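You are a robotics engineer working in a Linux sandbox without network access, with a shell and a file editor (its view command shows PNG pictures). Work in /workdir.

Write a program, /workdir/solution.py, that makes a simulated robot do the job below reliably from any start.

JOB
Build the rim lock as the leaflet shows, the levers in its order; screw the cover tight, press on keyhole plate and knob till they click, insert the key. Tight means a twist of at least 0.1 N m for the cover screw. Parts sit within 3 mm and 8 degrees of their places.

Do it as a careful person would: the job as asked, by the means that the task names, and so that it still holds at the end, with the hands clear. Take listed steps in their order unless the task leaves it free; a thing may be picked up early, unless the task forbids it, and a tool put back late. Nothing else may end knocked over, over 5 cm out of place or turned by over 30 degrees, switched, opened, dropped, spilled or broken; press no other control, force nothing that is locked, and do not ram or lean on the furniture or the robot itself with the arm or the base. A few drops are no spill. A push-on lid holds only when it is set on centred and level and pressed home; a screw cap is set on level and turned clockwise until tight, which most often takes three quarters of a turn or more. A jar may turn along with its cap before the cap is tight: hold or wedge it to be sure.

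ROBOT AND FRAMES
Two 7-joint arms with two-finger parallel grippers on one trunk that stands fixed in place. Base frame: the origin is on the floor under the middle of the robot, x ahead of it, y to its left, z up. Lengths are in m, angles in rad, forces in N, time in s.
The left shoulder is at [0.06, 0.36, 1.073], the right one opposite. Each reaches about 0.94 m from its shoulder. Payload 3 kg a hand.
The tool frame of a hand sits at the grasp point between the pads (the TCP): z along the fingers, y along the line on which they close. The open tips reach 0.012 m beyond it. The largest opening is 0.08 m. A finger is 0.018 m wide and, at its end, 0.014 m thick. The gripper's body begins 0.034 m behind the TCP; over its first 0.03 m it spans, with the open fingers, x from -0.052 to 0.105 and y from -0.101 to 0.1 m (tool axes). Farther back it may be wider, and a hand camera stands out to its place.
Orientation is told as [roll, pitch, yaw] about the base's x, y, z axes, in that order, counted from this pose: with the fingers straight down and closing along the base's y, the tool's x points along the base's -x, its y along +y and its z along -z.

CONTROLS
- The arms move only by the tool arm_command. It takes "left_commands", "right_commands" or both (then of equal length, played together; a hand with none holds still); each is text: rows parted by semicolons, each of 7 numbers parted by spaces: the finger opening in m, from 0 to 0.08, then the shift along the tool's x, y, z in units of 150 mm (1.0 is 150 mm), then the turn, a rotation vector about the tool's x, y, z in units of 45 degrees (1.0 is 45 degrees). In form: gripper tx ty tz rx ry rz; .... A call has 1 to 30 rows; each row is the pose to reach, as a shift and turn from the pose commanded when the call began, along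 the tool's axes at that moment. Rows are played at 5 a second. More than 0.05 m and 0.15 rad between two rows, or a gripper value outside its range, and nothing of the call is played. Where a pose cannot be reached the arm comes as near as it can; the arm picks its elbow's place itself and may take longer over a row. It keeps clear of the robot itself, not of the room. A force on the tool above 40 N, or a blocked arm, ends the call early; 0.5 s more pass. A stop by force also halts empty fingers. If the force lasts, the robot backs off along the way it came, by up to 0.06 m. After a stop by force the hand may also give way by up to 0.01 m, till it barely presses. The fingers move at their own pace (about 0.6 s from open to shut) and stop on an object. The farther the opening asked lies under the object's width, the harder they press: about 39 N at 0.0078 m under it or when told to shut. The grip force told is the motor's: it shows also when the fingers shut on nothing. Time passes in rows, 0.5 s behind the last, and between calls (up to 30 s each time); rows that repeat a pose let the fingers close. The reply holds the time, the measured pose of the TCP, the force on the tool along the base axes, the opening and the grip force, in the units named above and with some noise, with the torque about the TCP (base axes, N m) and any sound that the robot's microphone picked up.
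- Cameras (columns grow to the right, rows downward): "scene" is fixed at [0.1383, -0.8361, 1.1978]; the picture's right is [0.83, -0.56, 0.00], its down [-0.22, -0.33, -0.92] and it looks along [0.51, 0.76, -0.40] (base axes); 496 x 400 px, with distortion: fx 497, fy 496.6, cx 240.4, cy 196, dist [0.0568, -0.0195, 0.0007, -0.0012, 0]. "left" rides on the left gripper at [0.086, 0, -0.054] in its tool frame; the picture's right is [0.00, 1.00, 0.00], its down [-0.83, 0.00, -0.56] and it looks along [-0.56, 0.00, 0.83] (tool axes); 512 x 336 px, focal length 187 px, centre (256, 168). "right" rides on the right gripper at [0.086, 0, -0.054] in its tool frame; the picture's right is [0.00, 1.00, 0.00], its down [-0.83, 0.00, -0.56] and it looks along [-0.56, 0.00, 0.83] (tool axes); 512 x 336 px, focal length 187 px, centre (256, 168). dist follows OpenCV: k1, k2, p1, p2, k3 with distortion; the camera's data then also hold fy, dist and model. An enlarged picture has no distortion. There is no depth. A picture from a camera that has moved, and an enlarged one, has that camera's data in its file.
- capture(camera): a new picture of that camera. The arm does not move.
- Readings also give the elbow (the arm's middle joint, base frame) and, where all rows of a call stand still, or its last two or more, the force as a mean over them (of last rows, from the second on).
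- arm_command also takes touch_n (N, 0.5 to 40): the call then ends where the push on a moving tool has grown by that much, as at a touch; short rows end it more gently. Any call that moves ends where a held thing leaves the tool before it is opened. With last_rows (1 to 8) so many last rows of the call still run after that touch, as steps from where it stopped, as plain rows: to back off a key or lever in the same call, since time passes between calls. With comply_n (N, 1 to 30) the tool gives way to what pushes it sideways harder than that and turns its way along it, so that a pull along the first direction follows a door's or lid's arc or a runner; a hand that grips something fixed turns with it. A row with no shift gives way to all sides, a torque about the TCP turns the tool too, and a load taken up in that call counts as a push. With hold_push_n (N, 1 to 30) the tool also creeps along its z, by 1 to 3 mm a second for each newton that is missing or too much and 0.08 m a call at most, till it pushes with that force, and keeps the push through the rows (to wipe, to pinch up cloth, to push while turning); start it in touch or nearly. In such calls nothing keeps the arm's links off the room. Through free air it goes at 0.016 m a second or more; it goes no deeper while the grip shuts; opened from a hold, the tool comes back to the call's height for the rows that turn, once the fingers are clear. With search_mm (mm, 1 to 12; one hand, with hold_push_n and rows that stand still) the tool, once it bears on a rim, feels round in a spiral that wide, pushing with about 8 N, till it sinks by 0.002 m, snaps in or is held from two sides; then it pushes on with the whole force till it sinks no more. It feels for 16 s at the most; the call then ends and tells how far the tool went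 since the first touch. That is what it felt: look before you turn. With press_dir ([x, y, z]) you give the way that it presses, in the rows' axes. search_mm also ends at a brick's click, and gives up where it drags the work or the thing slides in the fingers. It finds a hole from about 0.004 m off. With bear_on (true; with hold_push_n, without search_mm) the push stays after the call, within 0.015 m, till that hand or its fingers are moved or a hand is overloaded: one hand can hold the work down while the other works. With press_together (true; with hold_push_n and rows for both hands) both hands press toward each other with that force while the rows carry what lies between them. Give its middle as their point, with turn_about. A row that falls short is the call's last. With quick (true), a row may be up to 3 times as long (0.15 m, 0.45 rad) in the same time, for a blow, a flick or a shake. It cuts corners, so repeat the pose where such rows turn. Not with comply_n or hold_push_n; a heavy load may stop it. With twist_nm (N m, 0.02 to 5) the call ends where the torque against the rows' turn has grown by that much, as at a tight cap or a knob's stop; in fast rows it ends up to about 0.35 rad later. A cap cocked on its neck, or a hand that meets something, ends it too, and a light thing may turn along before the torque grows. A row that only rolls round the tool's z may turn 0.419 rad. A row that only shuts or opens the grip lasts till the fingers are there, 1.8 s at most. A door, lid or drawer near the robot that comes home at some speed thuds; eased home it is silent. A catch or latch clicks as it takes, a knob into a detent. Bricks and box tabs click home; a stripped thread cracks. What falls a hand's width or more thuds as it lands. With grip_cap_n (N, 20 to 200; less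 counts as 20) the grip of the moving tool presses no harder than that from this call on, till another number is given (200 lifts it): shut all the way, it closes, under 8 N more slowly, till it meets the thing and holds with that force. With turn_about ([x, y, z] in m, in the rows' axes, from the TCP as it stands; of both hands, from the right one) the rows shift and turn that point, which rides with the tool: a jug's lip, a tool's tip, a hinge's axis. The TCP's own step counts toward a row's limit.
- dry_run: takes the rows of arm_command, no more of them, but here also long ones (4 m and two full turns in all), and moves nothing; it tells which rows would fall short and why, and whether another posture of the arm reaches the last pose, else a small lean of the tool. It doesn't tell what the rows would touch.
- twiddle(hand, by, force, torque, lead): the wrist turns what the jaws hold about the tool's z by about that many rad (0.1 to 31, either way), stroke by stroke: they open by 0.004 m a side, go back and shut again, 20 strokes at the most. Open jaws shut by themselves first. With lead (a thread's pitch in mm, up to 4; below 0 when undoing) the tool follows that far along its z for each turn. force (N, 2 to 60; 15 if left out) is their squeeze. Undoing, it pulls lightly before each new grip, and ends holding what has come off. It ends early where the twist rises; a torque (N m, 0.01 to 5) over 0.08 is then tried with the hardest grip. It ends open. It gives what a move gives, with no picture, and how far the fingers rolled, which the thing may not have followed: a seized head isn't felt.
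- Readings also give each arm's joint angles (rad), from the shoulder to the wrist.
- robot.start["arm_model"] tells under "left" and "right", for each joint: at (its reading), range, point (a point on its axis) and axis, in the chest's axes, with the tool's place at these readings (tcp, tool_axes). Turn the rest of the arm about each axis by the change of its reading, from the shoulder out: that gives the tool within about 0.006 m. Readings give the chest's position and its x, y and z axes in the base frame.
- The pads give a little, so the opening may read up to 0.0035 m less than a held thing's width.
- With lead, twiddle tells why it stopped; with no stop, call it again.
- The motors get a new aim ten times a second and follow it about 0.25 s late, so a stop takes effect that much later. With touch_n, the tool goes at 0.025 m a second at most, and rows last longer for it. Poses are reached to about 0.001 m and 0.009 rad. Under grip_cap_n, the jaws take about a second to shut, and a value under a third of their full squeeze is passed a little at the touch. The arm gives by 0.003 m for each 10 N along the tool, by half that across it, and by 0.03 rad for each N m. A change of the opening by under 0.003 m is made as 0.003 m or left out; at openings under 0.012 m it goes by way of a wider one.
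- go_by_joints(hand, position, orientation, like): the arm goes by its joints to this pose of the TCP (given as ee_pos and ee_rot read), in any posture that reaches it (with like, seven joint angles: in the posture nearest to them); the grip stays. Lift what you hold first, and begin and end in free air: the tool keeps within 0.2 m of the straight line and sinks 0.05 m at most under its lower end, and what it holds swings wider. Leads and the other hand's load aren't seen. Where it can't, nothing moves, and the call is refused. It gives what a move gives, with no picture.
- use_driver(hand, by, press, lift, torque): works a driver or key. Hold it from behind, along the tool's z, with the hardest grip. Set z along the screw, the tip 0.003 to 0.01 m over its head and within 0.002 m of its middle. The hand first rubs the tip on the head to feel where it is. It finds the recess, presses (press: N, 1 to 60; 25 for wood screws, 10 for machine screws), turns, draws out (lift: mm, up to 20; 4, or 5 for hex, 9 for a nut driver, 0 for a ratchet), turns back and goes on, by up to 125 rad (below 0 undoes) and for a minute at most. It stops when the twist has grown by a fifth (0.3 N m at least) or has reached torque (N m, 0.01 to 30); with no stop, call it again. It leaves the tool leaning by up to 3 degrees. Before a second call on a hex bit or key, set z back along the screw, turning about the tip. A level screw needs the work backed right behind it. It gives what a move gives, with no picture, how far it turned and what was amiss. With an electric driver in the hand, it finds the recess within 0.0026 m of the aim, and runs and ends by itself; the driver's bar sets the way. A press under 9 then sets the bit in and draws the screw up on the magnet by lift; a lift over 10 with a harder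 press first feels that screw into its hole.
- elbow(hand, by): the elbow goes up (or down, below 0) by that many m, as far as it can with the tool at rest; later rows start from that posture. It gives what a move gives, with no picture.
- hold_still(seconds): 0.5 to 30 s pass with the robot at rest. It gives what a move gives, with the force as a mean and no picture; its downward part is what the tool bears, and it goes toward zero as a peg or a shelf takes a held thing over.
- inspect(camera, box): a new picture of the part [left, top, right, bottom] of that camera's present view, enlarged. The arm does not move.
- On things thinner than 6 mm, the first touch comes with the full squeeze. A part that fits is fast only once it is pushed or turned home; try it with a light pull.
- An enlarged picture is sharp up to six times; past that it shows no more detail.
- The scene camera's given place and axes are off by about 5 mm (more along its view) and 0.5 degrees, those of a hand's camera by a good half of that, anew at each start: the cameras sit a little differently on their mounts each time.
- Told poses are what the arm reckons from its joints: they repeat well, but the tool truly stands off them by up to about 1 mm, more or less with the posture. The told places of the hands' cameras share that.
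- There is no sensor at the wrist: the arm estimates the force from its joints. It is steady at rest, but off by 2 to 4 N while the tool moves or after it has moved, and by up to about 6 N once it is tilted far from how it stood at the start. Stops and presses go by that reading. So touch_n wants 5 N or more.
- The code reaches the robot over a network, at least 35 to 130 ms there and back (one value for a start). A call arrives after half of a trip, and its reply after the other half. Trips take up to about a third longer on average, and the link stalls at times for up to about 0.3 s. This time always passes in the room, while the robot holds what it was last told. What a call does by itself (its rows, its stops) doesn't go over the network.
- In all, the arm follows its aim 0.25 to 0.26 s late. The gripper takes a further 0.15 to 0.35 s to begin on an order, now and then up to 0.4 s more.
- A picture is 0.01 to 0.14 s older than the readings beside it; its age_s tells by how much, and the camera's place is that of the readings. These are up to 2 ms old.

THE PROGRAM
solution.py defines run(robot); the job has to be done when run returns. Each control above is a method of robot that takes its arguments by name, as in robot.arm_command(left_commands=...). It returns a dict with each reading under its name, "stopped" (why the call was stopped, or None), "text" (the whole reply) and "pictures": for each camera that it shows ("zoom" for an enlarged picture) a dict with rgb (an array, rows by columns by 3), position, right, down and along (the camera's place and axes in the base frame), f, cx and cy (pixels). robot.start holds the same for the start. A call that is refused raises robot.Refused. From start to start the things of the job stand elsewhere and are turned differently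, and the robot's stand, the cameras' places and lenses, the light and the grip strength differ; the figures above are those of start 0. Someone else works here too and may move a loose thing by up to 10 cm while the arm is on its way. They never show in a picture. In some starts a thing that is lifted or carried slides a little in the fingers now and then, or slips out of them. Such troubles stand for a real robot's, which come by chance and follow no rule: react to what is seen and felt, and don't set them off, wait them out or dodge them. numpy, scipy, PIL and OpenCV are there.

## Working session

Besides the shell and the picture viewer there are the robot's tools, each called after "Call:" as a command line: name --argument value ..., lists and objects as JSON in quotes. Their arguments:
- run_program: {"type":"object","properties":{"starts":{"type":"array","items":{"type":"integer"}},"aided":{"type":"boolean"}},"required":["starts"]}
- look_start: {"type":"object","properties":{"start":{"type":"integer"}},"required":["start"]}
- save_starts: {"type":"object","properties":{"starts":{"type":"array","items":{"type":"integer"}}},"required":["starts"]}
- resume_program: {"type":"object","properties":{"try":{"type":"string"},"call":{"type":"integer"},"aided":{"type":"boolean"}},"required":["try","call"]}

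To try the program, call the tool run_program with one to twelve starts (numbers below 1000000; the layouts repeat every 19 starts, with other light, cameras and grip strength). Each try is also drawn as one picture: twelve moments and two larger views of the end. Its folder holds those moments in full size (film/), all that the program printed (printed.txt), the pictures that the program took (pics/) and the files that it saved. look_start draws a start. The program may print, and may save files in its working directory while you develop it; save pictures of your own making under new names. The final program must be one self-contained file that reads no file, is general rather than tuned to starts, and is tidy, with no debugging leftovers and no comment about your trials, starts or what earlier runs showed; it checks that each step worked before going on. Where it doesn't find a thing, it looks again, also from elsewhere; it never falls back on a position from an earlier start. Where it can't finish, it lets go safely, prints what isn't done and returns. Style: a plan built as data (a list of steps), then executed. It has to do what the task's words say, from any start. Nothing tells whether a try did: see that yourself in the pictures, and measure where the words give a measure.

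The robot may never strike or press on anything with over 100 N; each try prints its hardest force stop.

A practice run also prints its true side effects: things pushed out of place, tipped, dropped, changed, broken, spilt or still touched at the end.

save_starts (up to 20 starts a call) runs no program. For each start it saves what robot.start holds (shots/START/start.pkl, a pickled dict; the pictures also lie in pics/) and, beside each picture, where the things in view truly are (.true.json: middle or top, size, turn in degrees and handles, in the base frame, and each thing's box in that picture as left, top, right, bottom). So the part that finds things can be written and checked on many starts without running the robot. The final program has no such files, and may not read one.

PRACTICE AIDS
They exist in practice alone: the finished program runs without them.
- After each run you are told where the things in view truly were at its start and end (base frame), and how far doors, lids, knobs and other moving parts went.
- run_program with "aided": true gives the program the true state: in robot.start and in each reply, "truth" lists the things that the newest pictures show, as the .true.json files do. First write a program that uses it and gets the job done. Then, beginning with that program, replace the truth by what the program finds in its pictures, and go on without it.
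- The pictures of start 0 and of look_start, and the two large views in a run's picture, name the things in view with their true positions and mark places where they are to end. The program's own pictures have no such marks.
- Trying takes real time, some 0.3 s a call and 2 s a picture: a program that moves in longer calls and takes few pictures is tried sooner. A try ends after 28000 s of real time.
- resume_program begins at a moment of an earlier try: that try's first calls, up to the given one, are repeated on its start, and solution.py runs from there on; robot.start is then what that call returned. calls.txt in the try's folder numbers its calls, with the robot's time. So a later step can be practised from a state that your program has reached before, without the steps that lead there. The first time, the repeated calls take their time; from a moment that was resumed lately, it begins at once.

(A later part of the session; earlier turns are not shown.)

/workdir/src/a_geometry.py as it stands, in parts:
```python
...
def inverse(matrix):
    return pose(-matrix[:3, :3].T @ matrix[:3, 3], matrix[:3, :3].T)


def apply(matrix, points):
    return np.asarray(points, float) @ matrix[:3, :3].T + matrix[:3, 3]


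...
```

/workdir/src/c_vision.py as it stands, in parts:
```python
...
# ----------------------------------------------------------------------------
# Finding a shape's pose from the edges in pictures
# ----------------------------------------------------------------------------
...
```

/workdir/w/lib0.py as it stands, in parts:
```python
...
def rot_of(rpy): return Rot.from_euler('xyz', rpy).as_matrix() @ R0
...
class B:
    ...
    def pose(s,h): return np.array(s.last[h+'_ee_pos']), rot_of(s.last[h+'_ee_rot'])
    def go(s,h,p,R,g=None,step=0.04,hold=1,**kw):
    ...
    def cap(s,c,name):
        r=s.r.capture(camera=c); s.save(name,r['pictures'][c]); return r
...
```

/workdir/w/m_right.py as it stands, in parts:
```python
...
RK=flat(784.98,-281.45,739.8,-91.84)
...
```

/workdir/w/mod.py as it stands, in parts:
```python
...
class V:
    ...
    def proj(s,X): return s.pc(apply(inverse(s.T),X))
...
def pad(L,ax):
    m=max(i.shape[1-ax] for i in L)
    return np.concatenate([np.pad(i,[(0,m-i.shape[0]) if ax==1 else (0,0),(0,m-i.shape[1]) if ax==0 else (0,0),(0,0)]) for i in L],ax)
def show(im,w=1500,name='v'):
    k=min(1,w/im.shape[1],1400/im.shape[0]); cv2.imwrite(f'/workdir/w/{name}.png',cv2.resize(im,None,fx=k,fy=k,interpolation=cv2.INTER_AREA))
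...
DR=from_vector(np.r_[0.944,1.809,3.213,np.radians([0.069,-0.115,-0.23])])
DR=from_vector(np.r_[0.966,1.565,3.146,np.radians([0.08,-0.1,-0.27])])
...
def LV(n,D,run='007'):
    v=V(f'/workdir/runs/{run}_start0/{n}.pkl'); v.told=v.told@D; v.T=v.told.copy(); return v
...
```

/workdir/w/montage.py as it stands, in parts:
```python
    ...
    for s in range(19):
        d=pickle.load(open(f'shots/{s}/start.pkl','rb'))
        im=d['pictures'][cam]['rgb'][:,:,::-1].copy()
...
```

View /workdir/runs/003_start0/leaf.png

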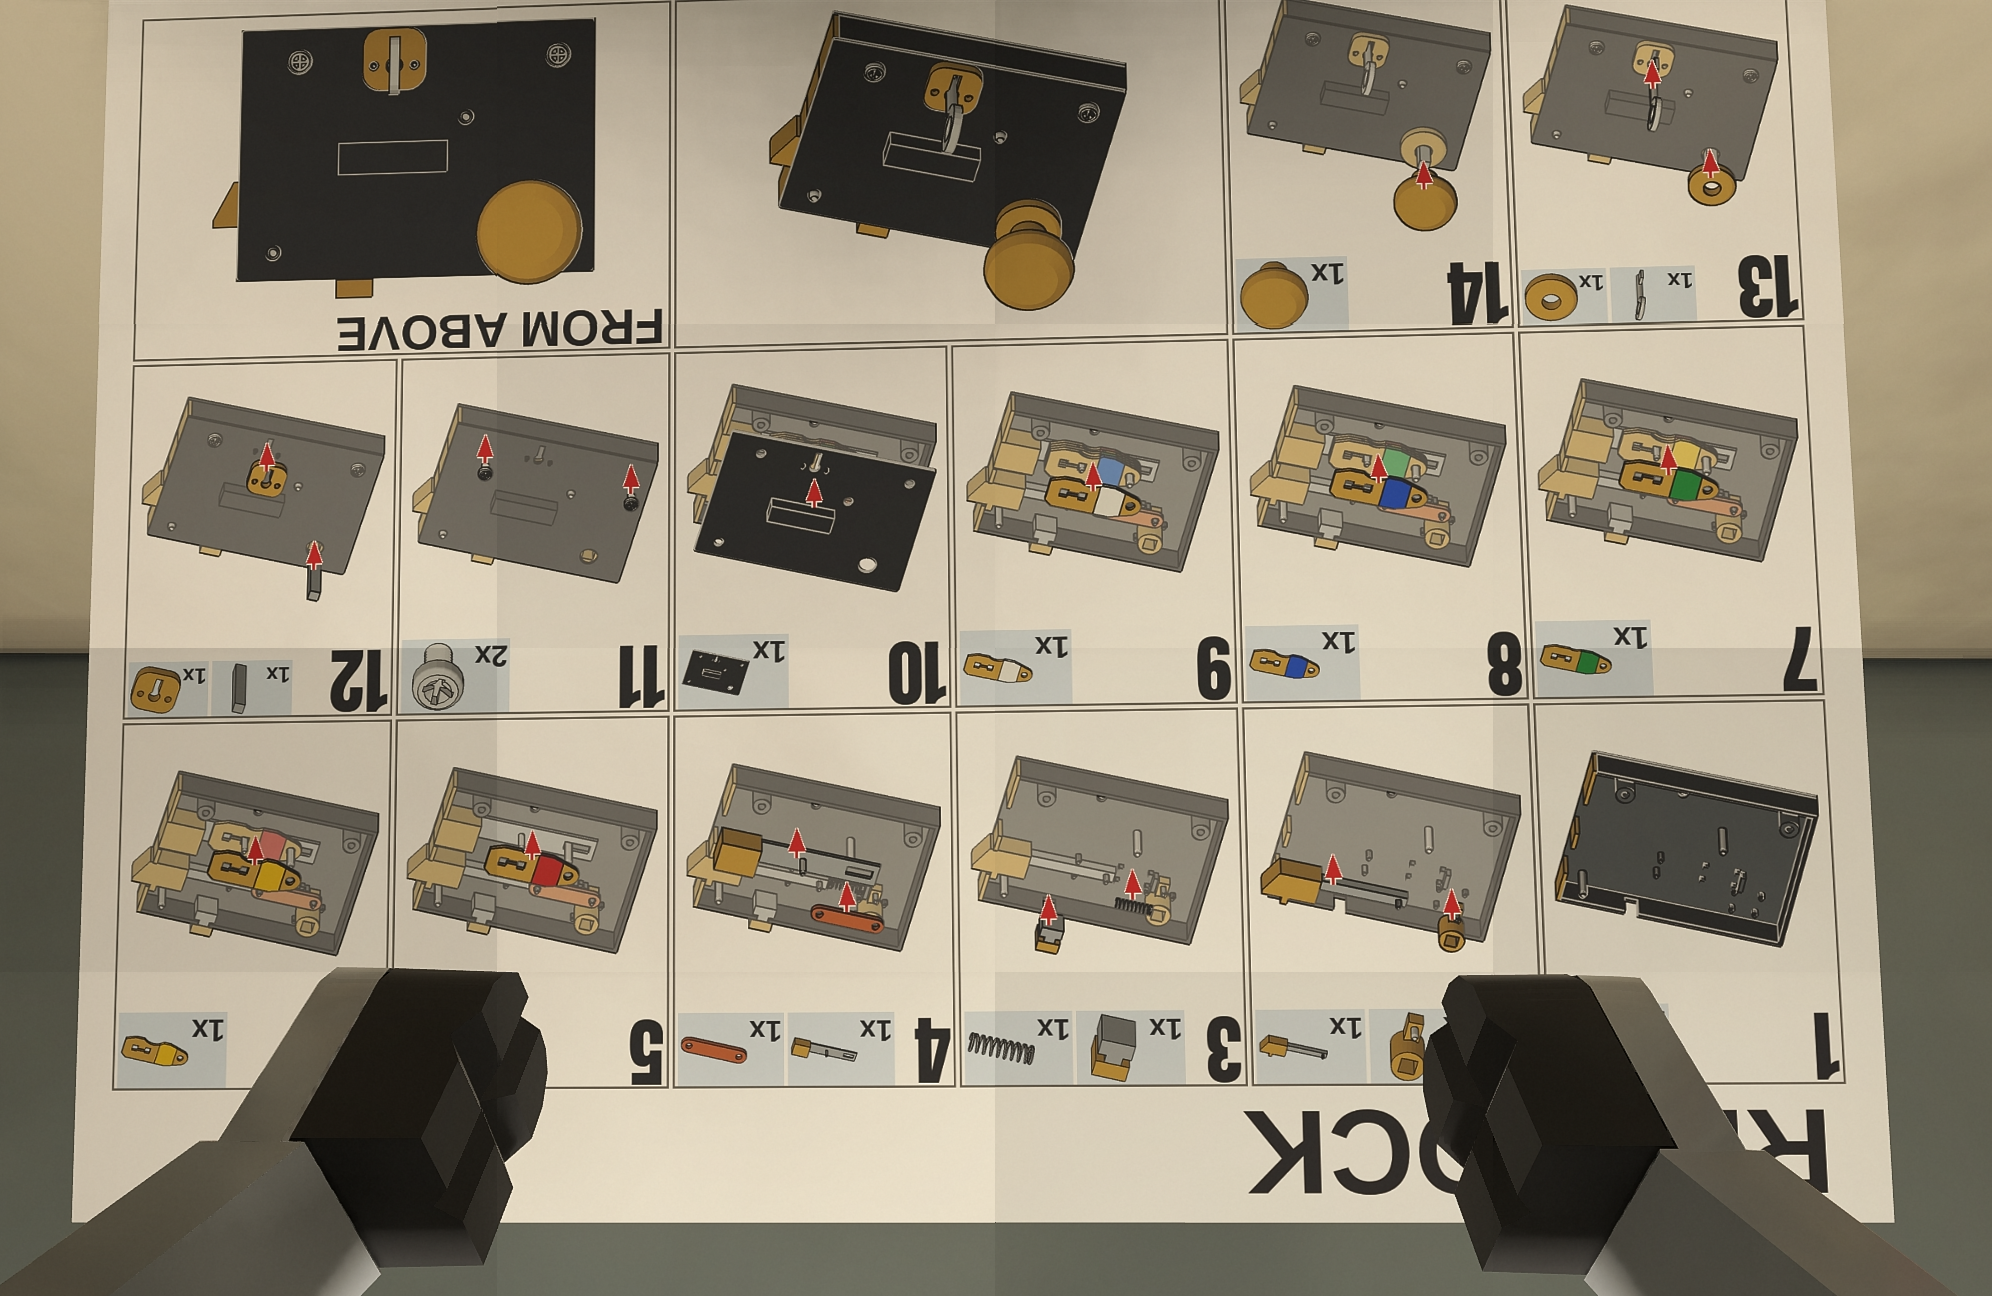

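View /workdir/start0/pics/000_scene.png

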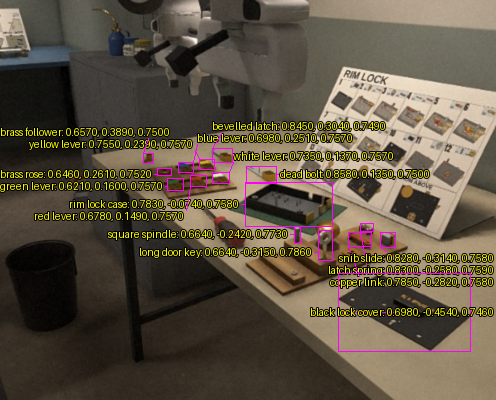

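```bash
cd /workdir && python3 - <<'E'
import json,glob,collections,numpy as np
N=collections.Counter(); T={}
for s in range(19):
    d={}
    for f in glob.glob(f'shots/{s}/pics/*.true.json'):
        for t in json.load(open(f))['things']: d[t['name']]=t
    T[s]=d; N.update(d.keys())
print(N)
for s in range(19):
    c=T[s].get('rim lock case'); 
    x,y=c['centre'][:2]; a=np.radians(c['yaw']); R=np.array([[np.cos(a),-np.sin(a)],[np.sin(a),np.cos(a)]])
    out=[]
    for n,p in dict(fol=(-50,38),latch=(60,22),snib=(26,54),spring=(-28,22),lever=(-2,-14),scrL=(-62,-40),key=(10,-38),cover=(10,4)).items():
        q=np.array([x,y])*1000+R@p; out.append('%s %d'%(n,np.hypot(*(q-[60,-360]))))
    sd=[v for k,v in T[s].items() if 'driver' in k]
    print(s,c['centre'][:2],c['yaw'],' '.join(out), [(v['centre'][:2],v['yaw']) for v in sd])
E
cat runs/007_start0/calls.txt | head -5; ls runs/007_start0 | head -30
```

```text
Counter({'rim lock case': 19, 'dead bolt': 19, 'red lever': 19, 'yellow lever': 19, 'green lever': 19, 'blue lever': 19, 'white lever': 19, 'bevelled latch': 19, 'brass follower': 19, 'copper link': 19, 'snib slide': 19, 'black lock cover': 19, 'square spindle': 19, 'brass rose': 19, 'long door key': 19, 'latch spring': 14, 'cover screw': 3, 'keyhole plate': 2})
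0 [0.783, -0.074] -69.0 fol 817 latch 801 snib 831 spring 800 lever 763 scrL 740 key 739 cover 781 []
1 [0.776, -0.053] -98.0 fol 837 latch 769 snib 813 spring 812 lever 768 scrL 780 key 741 cover 777 []
2 [0.799, -0.084] -80.0 fol 836 latch 802 snib 837 spring 815 lever 775 scrL 763 key 749 cover 791 []
3 [0.796, -0.085] -98.0 fol 843 latch 778 snib 822 spring 818 lever 774 scrL 783 key 747 cover 784 []
4 [0.809, -0.077] -89.0 fol 853 latch 803 snib 843 spring 831 lever 788 scrL 787 key 761 cover 801 []
5 [0.806, -0.089] -94.0 fol 849 latch 792 snib 833 spring 825 lever 781 scrL 785 key 754 cover 793 []
6 [0.798, -0.064] -101.0 fol 854 latch 783 snib 827 spring 828 lever 784 scrL 798 key 757 cover 793 []
7 [0.785, -0.073] -89.0 fol 833 latch 781 snib 822 spring 810 lever 767 scrL 767 key 740 cover 780 []
8 [0.799, -0.078] -91.0 fol 845 latch 791 snib 832 spring 822 lever 778 scrL 780 key 752 cover 791 []
9 [0.773, -0.051] -92.0 fol 833 latch 773 snib 816 spring 809 lever 765 scrL 771 key 738 cover 776 []
10 [0.813, -0.057] -90.0 fol 866 latch 812 snib 853 spring 842 lever 799 scrL 800 key 772 cover 811 []
11 [0.779, -0.077] -82.0 fol 822 latch 782 snib 820 spring 800 lever 759 scrL 751 key 733 cover 774 []
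12 [0.774, -0.047] -95.0 fol 837 latch 772 snib 815 spring 812 lever 768 scrL 777 key 741 cover 778 []
13 [0.795, -0.056] -81.0 fol 844 latch 805 snib 842 spring 823 lever 782 scrL 774 key 756 cover 797 []
14 [0.808, -0.062] -88.0 fol 858 latch 808 snib 848 spring 835 lever 792 scrL 791 key 766 cover 805 []
15 [0.791, -0.064] -107.0 fol 849 latch 770 snib 816 spring 823 lever 779 scrL 800 key 753 cover 785 []
16 [0.761, -0.067] -84.0 fol 811 latch 766 snib 805 spring 789 lever 746 scrL 742 key 720 cover 760 []
17 [0.77, -0.092] -91.0 fol 813 latch 759 snib 800 spring 789 lever 746 scrL 748 key 719 cover 758 []
18 [0.796, -0.062] -93.0 fol 850 latch 791 snib 833 spring 825 lever 782 scrL 787 key 755 cover 793 []
1 2.7 s arm_command
2 4.1 s arm_command
3 6.4 s arm_command
4 6.5 s inspect
5 6.5 s inspect
bolt_0.pkl
bolt_0.png
bolt_1.pkl
bolt_1.png
calls.txt
cover_0.pkl
cover_0.png
cover_1.pkl
cover_1.png
cover_2.pkl
cover_2.png
driver_0.pkl
driver_0.png
driver_1.pkl
driver_1.png
film
film.png
fing_left_0_0.pkl
fing_left_0_0.png
fing_left_20_0.pkl
fing_left_20_0.png
fing_left_50_-1.pkl
fing_left_50_-1.png
fing_left_50_1.pkl
fing_left_50_1.png
fing_left_80_-1.pkl
fing_left_80_-1.png
fing_left_80_1.pkl
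fing_left_80_1.png
fing_right_0_0.pkl
```

```bash
cd /workdir && python3 - <<'E'
import pickle,sys,numpy as np,cv2
sys.path.insert(0,'w')
from mod import *
ims=[]
for s in [0,1,2,3,5,8,11,14]:
    st=pickle.load(open(f'shots/{s}/start.pkl','rb'))
    acc=None
    for c in ['left','right']:
        v=V(st['pictures'][c]); k=0.6
        X,Y=np.meshgrid(1000-np.arange(int(480*k))/k,450-np.arange(int(1000*k))/k,indexing='ij')
        u=v.proj(np.dstack([X,Y,np.full_like(X,742)])).astype(np.float32)
        im=cv2.remap(v.rgb,u[...,0],u[...,1],cv2.INTER_CUBIC)[:,:,::-1]
        if acc is None: acc=im.copy()
        else:
            m=(im.sum(2)>0)&((Y<-150)|(acc.sum(2)==0)); acc[m]=im[m]
    acc=np.ascontiguousarray(acc)
    for sy in(360,-360): cv2.circle(acc,(int((450-sy)*k),int((1000-60)*k)),int(792*k),(0,255,255),1)
    cv2.putText(acc,str(s),(5,20),0,0.7,(255,255,255),2); ims.append(acc)
show(pad([pad(ims[i:i+2],1) for i in range(0,8,2)],0))
E
```

```text
(no output)
```

View /workdir/w/v.png

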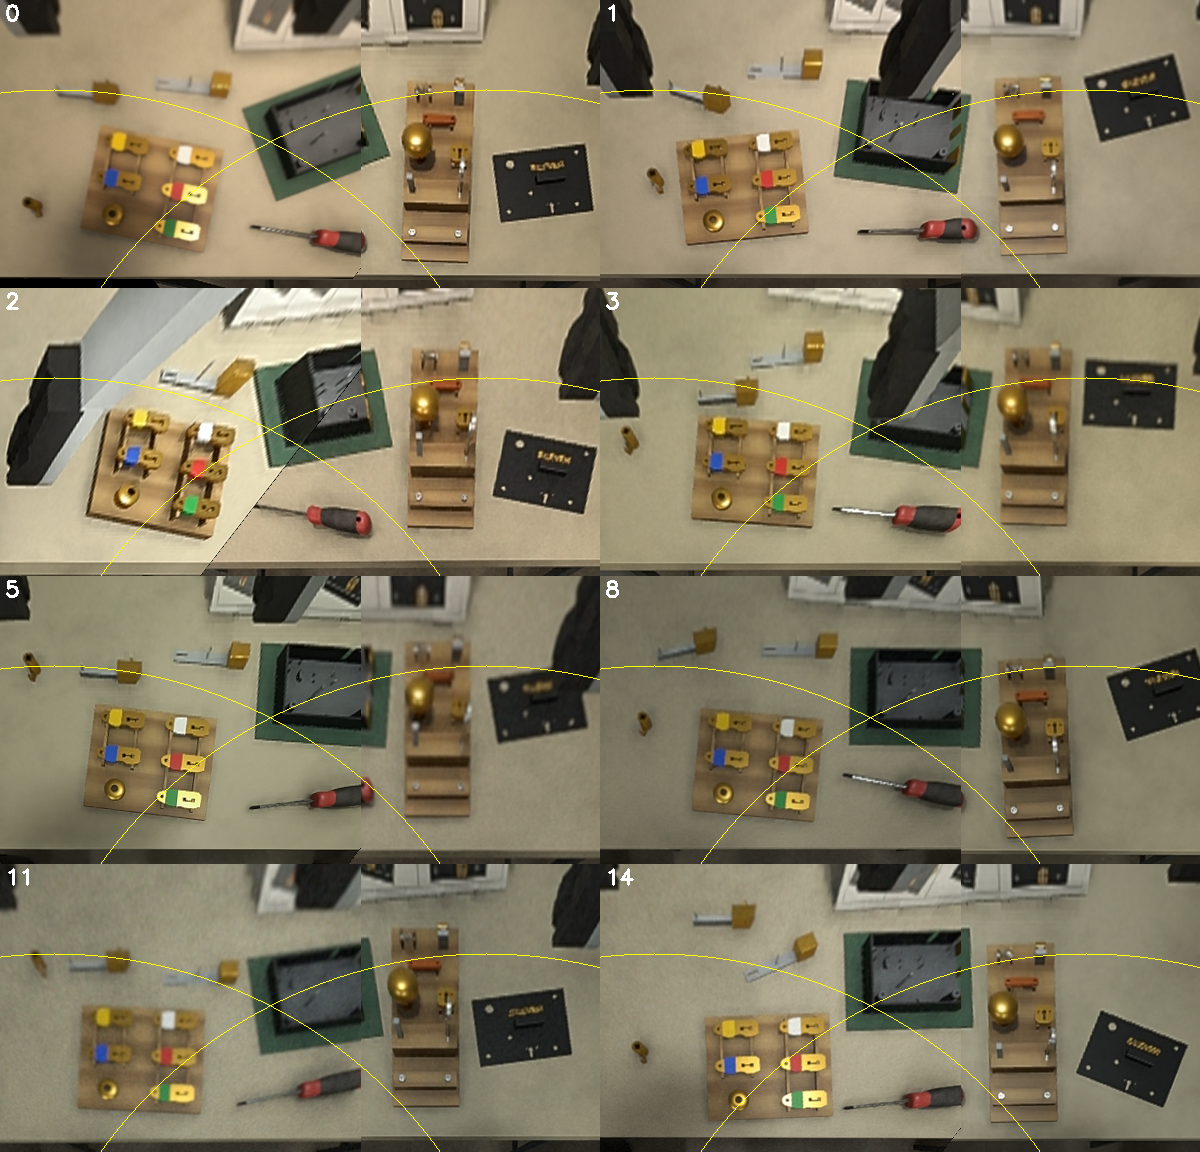

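```bash
cd /workdir && cp solution.py w/explore_007.py && cat w/lib0.py > solution.py && cat >> solution.py <<'E'

def run(robot):
    b=B(robot); h='right'
    yaw=np.radians(-69); ex=np.array([np.cos(yaw),np.sin(yaw),0]); ey=np.array([-np.sin(yaw),np.cos(yaw),0])
    c=np.array([0.783,-0.074,0.743]); R=rot_of([0,0,yaw])
    p=c-0.0545*ey-0.01*ex
    b.go(h,p+[0,0,0.12],R,g=0.02)
    b.go(h,p+[0,0,0.05],R,g=0.02,hold=2)
    b.cap(h,'a')
    r=b.go(h,p+[0,0,0.024],R,touch_n=8)
    r=b.go(h,p+[0,0,0.024],R,g=0.0,hold=4); print(r['text'])
    for k in range(1,5):
        r=b.go(h,p+[0,0,0.024]-ey*0.003*k,R,g=0.0,hold=3); print(r['right_wrist_force'],r['right_gripper_width'])
        if abs(np.array(r['right_wrist_force'])).max()>18: break
    b.cap(h,'b')
    pm,Rm=b.pose(h)
    b.go(h,pm,R,g=0.02,hold=4)
    b.go(h,pm+[0,0,0.08],R,g=0.02)
    # small-move tracking
    q=pm+[0,0,0.08]
    for d in [(0.0003,0,0),(0.0006,0,0),(0.0006,0.0003,0),(0.0006,0.0003,-0.0003),(0,0,0)]:
        b.go(h,q+d,R,hold=2)
E
```

```text
(no output)
```

Call:
run_program --starts '[0]' --aided true

```text
start 0: the program ran to its end; ended at 24 s after 17 calls; force stops 0; side effects: none; picture: runs/008_start0/film.png
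truly, at the start (base frame, m): rim lock case middle [0.783, -0.074, 0.758], turned -69.0 degrees; dead bolt middle [0.858, 0.135, 0.75], turned -96.0 degrees; red lever middle [0.678, 0.149, 0.757], turned -101.0 degrees; yellow lever middle [0.755, 0.239, 0.757], turned -101.0 degrees; green lever middle [0.621, 0.16, 0.757], turned -101.0 degrees; blue lever middle [0.698, 0.251, 0.757], turned -101.0 degrees; white lever middle [0.735, 0.137, 0.757], turned -101.0 degrees; bevelled latch middle [0.845, 0.304, 0.749], turned -95.0 degrees; brass follower middle [0.657, 0.389, 0.75], turned -71.0 degrees; latch spring middle [0.83, -0.258, 0.759], turned -92.0 degrees; copper link middle [0.785, -0.282, 0.758], turned -92.0 degrees; snib slide middle [0.828, -0.314, 0.758], turned -92.0 degrees; black lock cover middle [0.698, -0.454, 0.746], turned -82.0 degrees; square spindle middle [0.664, -0.242, 0.773], turned -92.0 degrees; brass rose middle [0.646, 0.261, 0.752], turned -101.0 degrees; long door key middle [0.664, -0.315, 0.786], turned -92.0 degrees
truly, at the end (base frame, m): rim lock case middle [0.771, -0.078, 0.758], turned -69.0 degrees; dead bolt middle [0.858, 0.135, 0.75], turned -96.0 degrees; red lever middle [0.678, 0.149, 0.757], turned -101.0 degrees; yellow lever middle [0.755, 0.239, 0.757], turned -101.0 degrees; green lever middle [0.621, 0.16, 0.757], turned -101.0 degrees; blue lever middle [0.698, 0.251, 0.757], turned -101.0 degrees; white lever middle [0.735, 0.137, 0.757], turned -101.0 degrees; bevelled latch middle [0.845, 0.304, 0.749], turned -95.0 degrees; brass follower middle [0.657, 0.389, 0.75], turned -71.0 degrees; latch spring middle [0.83, -0.258, 0.759], turned -92.0 degrees; copper link middle [0.785, -0.282, 0.758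], turned -92.0 degrees; snib slide middle [0.828, -0.314, 0.758], turned -92.0 degrees; black lock cover middle [0.698, -0.454, 0.746], turned -82.0 degrees; square spindle middle [0.664, -0.242, 0.773], turned -92.0 degrees; brass rose middle [0.646, 0.261, 0.752], turned -101.0 degrees; long door key middle [0.664, -0.315, 0.786], turned -92.0 degrees
right go [ 0.7285 -0.0842  0.863 ] err [ 0.1 -1.1  0.1] [-0.05 -0.2   0.13] None
right go [ 0.7285 -0.0842  0.793 ] err [ 0.4  0.1 -0.8] [-0.07 -0.15  0.13] None
right go [ 0.7285 -0.0842  0.767 ] err [-0.  -0.1 -0.5] [-0.05 -0.2   0.13] None
right go [ 0.7285 -0.0842  0.767 ] err [-0.1 -0.3 -0.4] [-0.07 -0.15 -0.1 ] None
t: 9.4
left_ee_pos: [0.6625, 0.1691, 0.9846]
left_ee_rot: [0.0, 0.0, 0.0]
left_wrist_force: [0.5, -0.9, -0.8]
left_mean force: [0.39, -0.94, -0.78]
left_moment: [0.1, 0.07, 0.05]
left_gripper_width: 0.0801
left_grasp_force: 0.0
left_joint angles: [0.204, 0.339, 0.112, 1.845, -0.045, 0.962, 0.335]
left_elbow: [0.237, 0.3141, 1.344]
right_ee_pos: [0.7284, -0.0845, 0.7666]
right_ee_rot: [0.002, -0.002, -1.206]
right_wrist_force: [0.3, -1.4, 0.4]
right_mean force: [0.2, -0.61, 0.54]
right_moment: [0.18, 0.09, 0.03]
right_gripper_width: 0.0028
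right_grasp_force: 39.1
right_joint angles: [0.353, 0.956, 0.047, 1.403, -0.058, 0.782, 1.627]
right_elbow: [0.3461, -0.25, 1.1881]
right joints allow a turn about the tool's z of: [0.698, -5.76]
chest position: [0.0, -0.0001, 1.0729]
chest axes: [[1.0, 0.0, 0.0], [0.0, 1.0, 0.0], [0.0, 0.0, 1.0]]
right go [ 0.7257 -0.0853  0.767 ] err [ 0.6  0.3 -0.3] [ 0.04 -0.11  0.02] None
[3.8, 0.7, 0.5] 0.0028
right go [ 0.7229 -0.0863  0.767 ] err [-0.   0.3 -0.4] [-0.09 -0.09  0.07] None
[2.0, 2.6, 0.8] 0.0028
right go [ 0.7201 -0.0874  0.767 ] err [ 0.9  0.3 -0.3] [-0.07 -0.15  0.19] None
[3.1, 3.0, 0.0] 0.0028
right go [ 0.7173 -0.0885  0.767 ] err [ 0.2 -0.2 -0.5] [-0.07 -0.15  0.07] None
[3.4, 0.9, 1.2] 0.0028
right go [ 0.7175 -0.0887  0.7665] err [-0.1  0.   0. ] [-0.07 -0.15  0.07] None
right go [ 0.7175 -0.0887  0.8465] err [ 0.1 -0.1  0.3] [-0.07 -0.15  0.07] None
right go [ 0.7178 -0.0887  0.8465] err [-0.2 -0.1 -0.1] [-0.07 -0.15  0.07] None
right go [ 0.7181 -0.0887  0.8465] err [-0.5 -0.1  0. ] [-0.07 -0.15  0.07] None
right go [ 0.7181 -0.0884  0.8465] err [-0.   0.5  0.2] [-0.07 -0.15  0.07] None
right go [ 0.7181 -0.0884  0.8462] err [-0.   0.5  0.6] [-0.07 -0.15  0.07] None
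right go [ 0.7175 -0.0887  0.8465] err [0.2 0.1 0.3] [-0.07 -0.15  0.07] None
```

```bash
cd /workdir
ls runs/006_start0/*.png | xargs -n1 basename | tr '\n' ' '; python3 - <<'E'
import sys; sys.path.insert(0,'/workdir/w')
from mod import *
L=[cv2.imread(f'/workdir/runs/006_start0/{n}.png') for n in ['rack_side','tray_side']]
print([i.shape for i in L])
L=[(255*(i/255.)**0.75).astype(np.uint8) for i in L]
show(pad(L,0),1500)
E
```

```text
bolts_side.png bolts_top.png case_0.png case_1.png case_2.png case_3.png case_4.png cover_top.png film.png fol_side.png fol_top.png rackA_top.png rackB_top.png rack_side.png tray_side.png tray_top.png [(852, 2838, 3), (1560, 2094, 3)]
```

View /workdir/w/v.png

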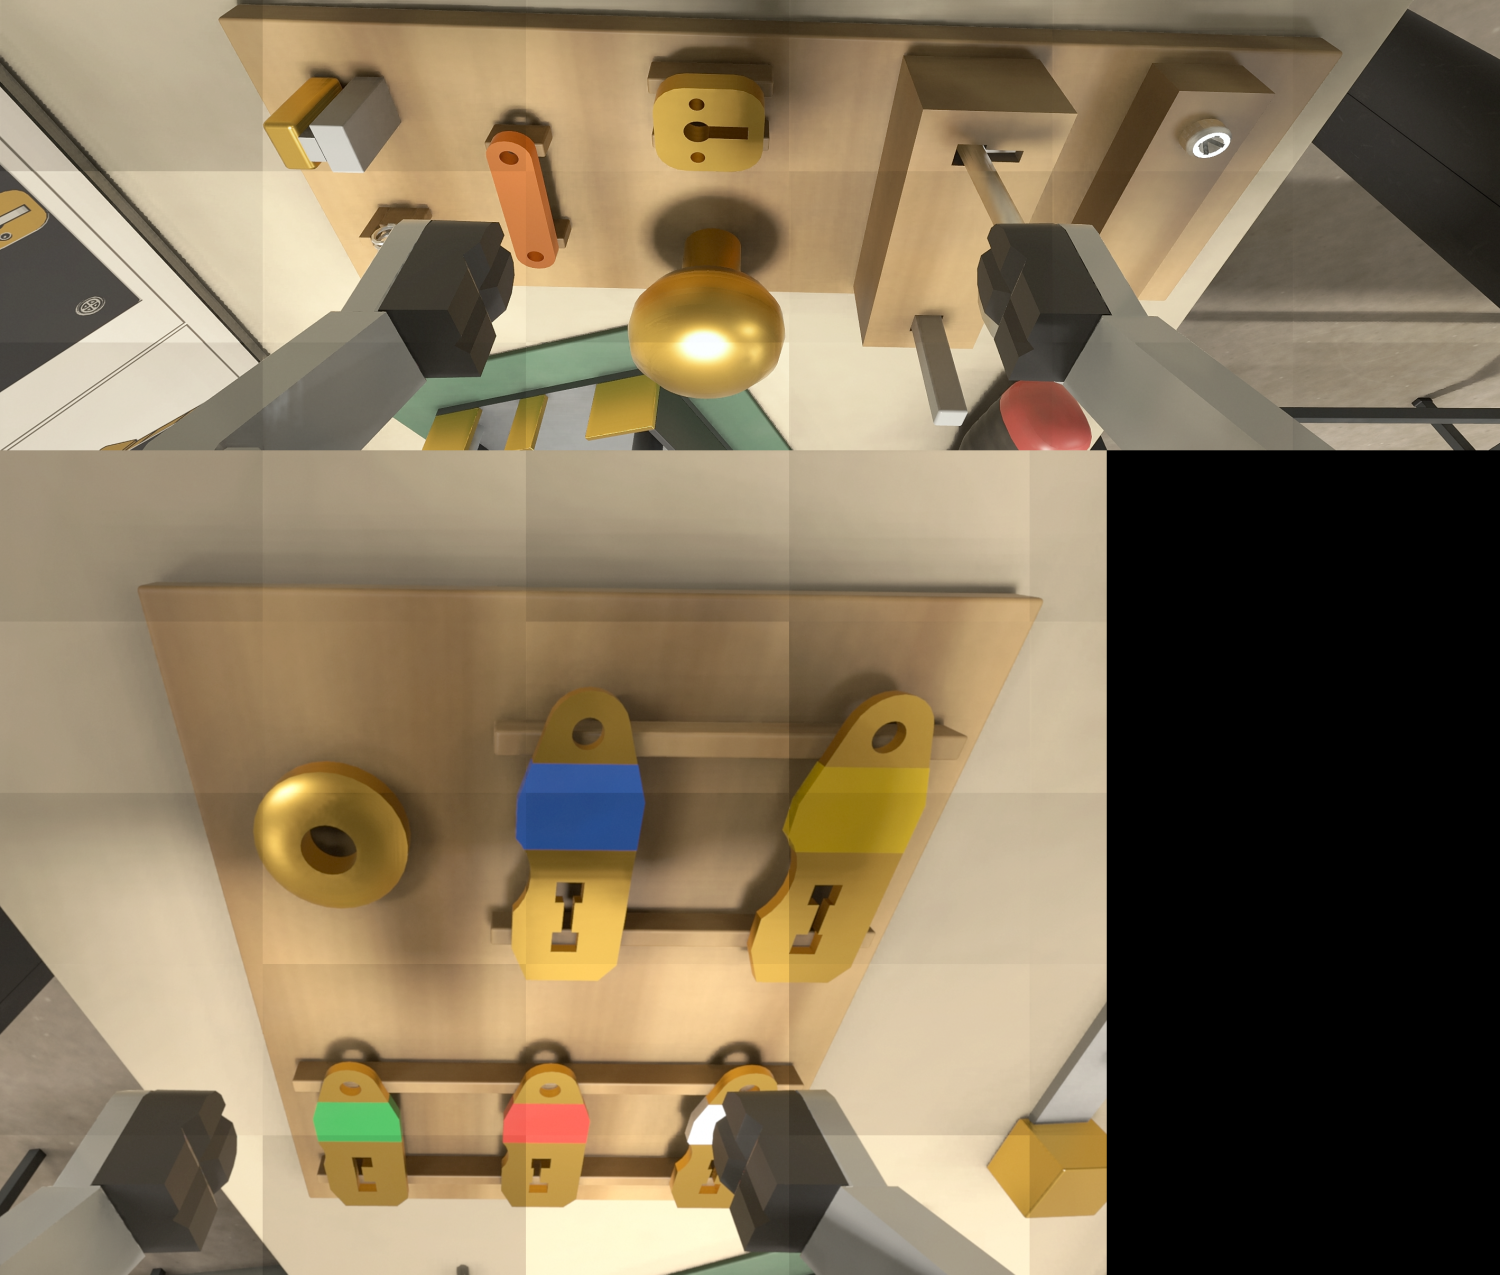

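```bash
cd /workdir/w && ls ../runs/007_start0/*.png | xargs -n1 basename | tr '\n' ' '; python3 - <<'E'
from mod import *
import glob
L=[cv2.imread(f) for f in sorted(glob.glob('/workdir/runs/007_start0/spring_*.png'))]
L2=[cv2.imread(f) for f in sorted(glob.glob('/workdir/runs/007_start0/snib_*.png'))]
g=lambda L:[cv2.resize((255*(i/255.)**0.75).astype(np.uint8),None,fx=1.3,fy=1.3) for i in L]
show(pad([pad(g(L),1),pad(g(L2),1)],0),1500)
E
```

```text
bolt_0.png bolt_1.png cover_0.png cover_1.png cover_2.png driver_0.png driver_1.png film.png fing_left_0_0.png fing_left_20_0.png fing_left_50_-1.png fing_left_50_1.png fing_left_80_-1.png fing_left_80_1.png fing_right_0_0.png fing_right_20_0.png fing_right_50_-1.png fing_right_50_1.png fing_right_80_-1.png fing_right_80_1.png fol_0.png fol_1.png fol_2.png key_0.png key_1.png key_2.png knob_0.png knob_1.png knob_2.png latch_0.png latch_1.png latch_2.png link_0.png link_1.png link_2.png plate_0.png plate_1.png plate_2.png plate_3.png red_0.png red_1.png red_2.png rose_0.png rose_1.png rose_2.png screws_0.png screws_1.png screws_2.png snib_0.png snib_1.png snib_2.png spindle_0.png spindle_1.png x.png Traceback (most recent call last):
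  File "<stdin>", line 6, in <module>
  File "/workdir/w/mod.py", line 78, in pad
    m=max(i.shape[1-ax] for i in L)
ValueError: max() iterable argument is empty
```

View /workdir/w/v.png

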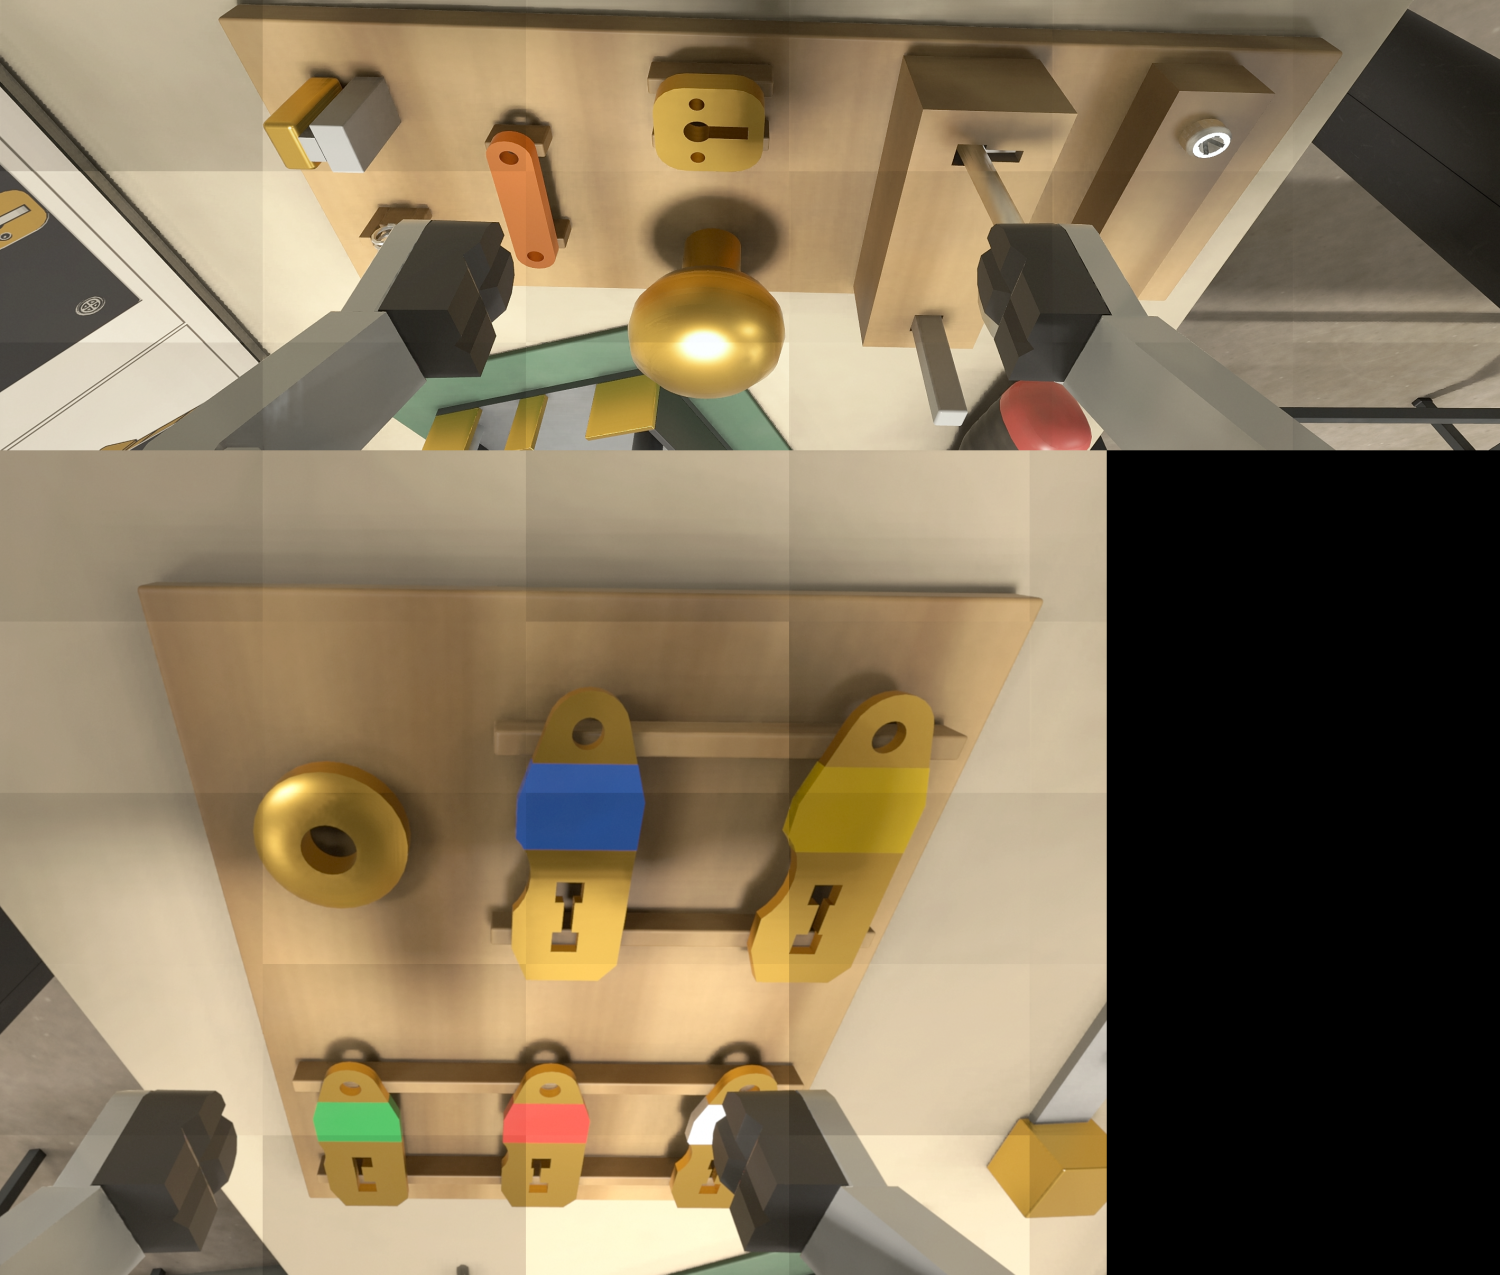

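```bash
cd /workdir/w && python3 - <<'E'
from mod import *
from m_right import RK
ims=[]
for v in [LV(f'snib_{i}',DR) for i in range(3)]+[LV('rackB_top',DR,'006')]:
    u=v.proj(apply(RK,[(-25,44,19)]))[0].astype(int); print(u, apply(inverse(RK),v.T[:3,3]))
    c=v.rgb[max(0,u[1]-150):u[1]+150,max(0,u[0]-150):u[0]+150,::-1]
    if c.size: ims.append(cv2.resize((255*(c/255.)**0.75).astype(np.uint8),None,fx=1.25,fy=1.25,interpolation=cv2.INTER_CUBIC))
show(pad(ims,1),1500)
E
```

```text
[575 134] [ 31.717 -28.612 130.783]
[256 451] [ 99.027  20.552 130.788]
[ 350 -320] [-37.106  17.805 130.972]
[993 882] [ -1.899 -22.685 145.792]
```

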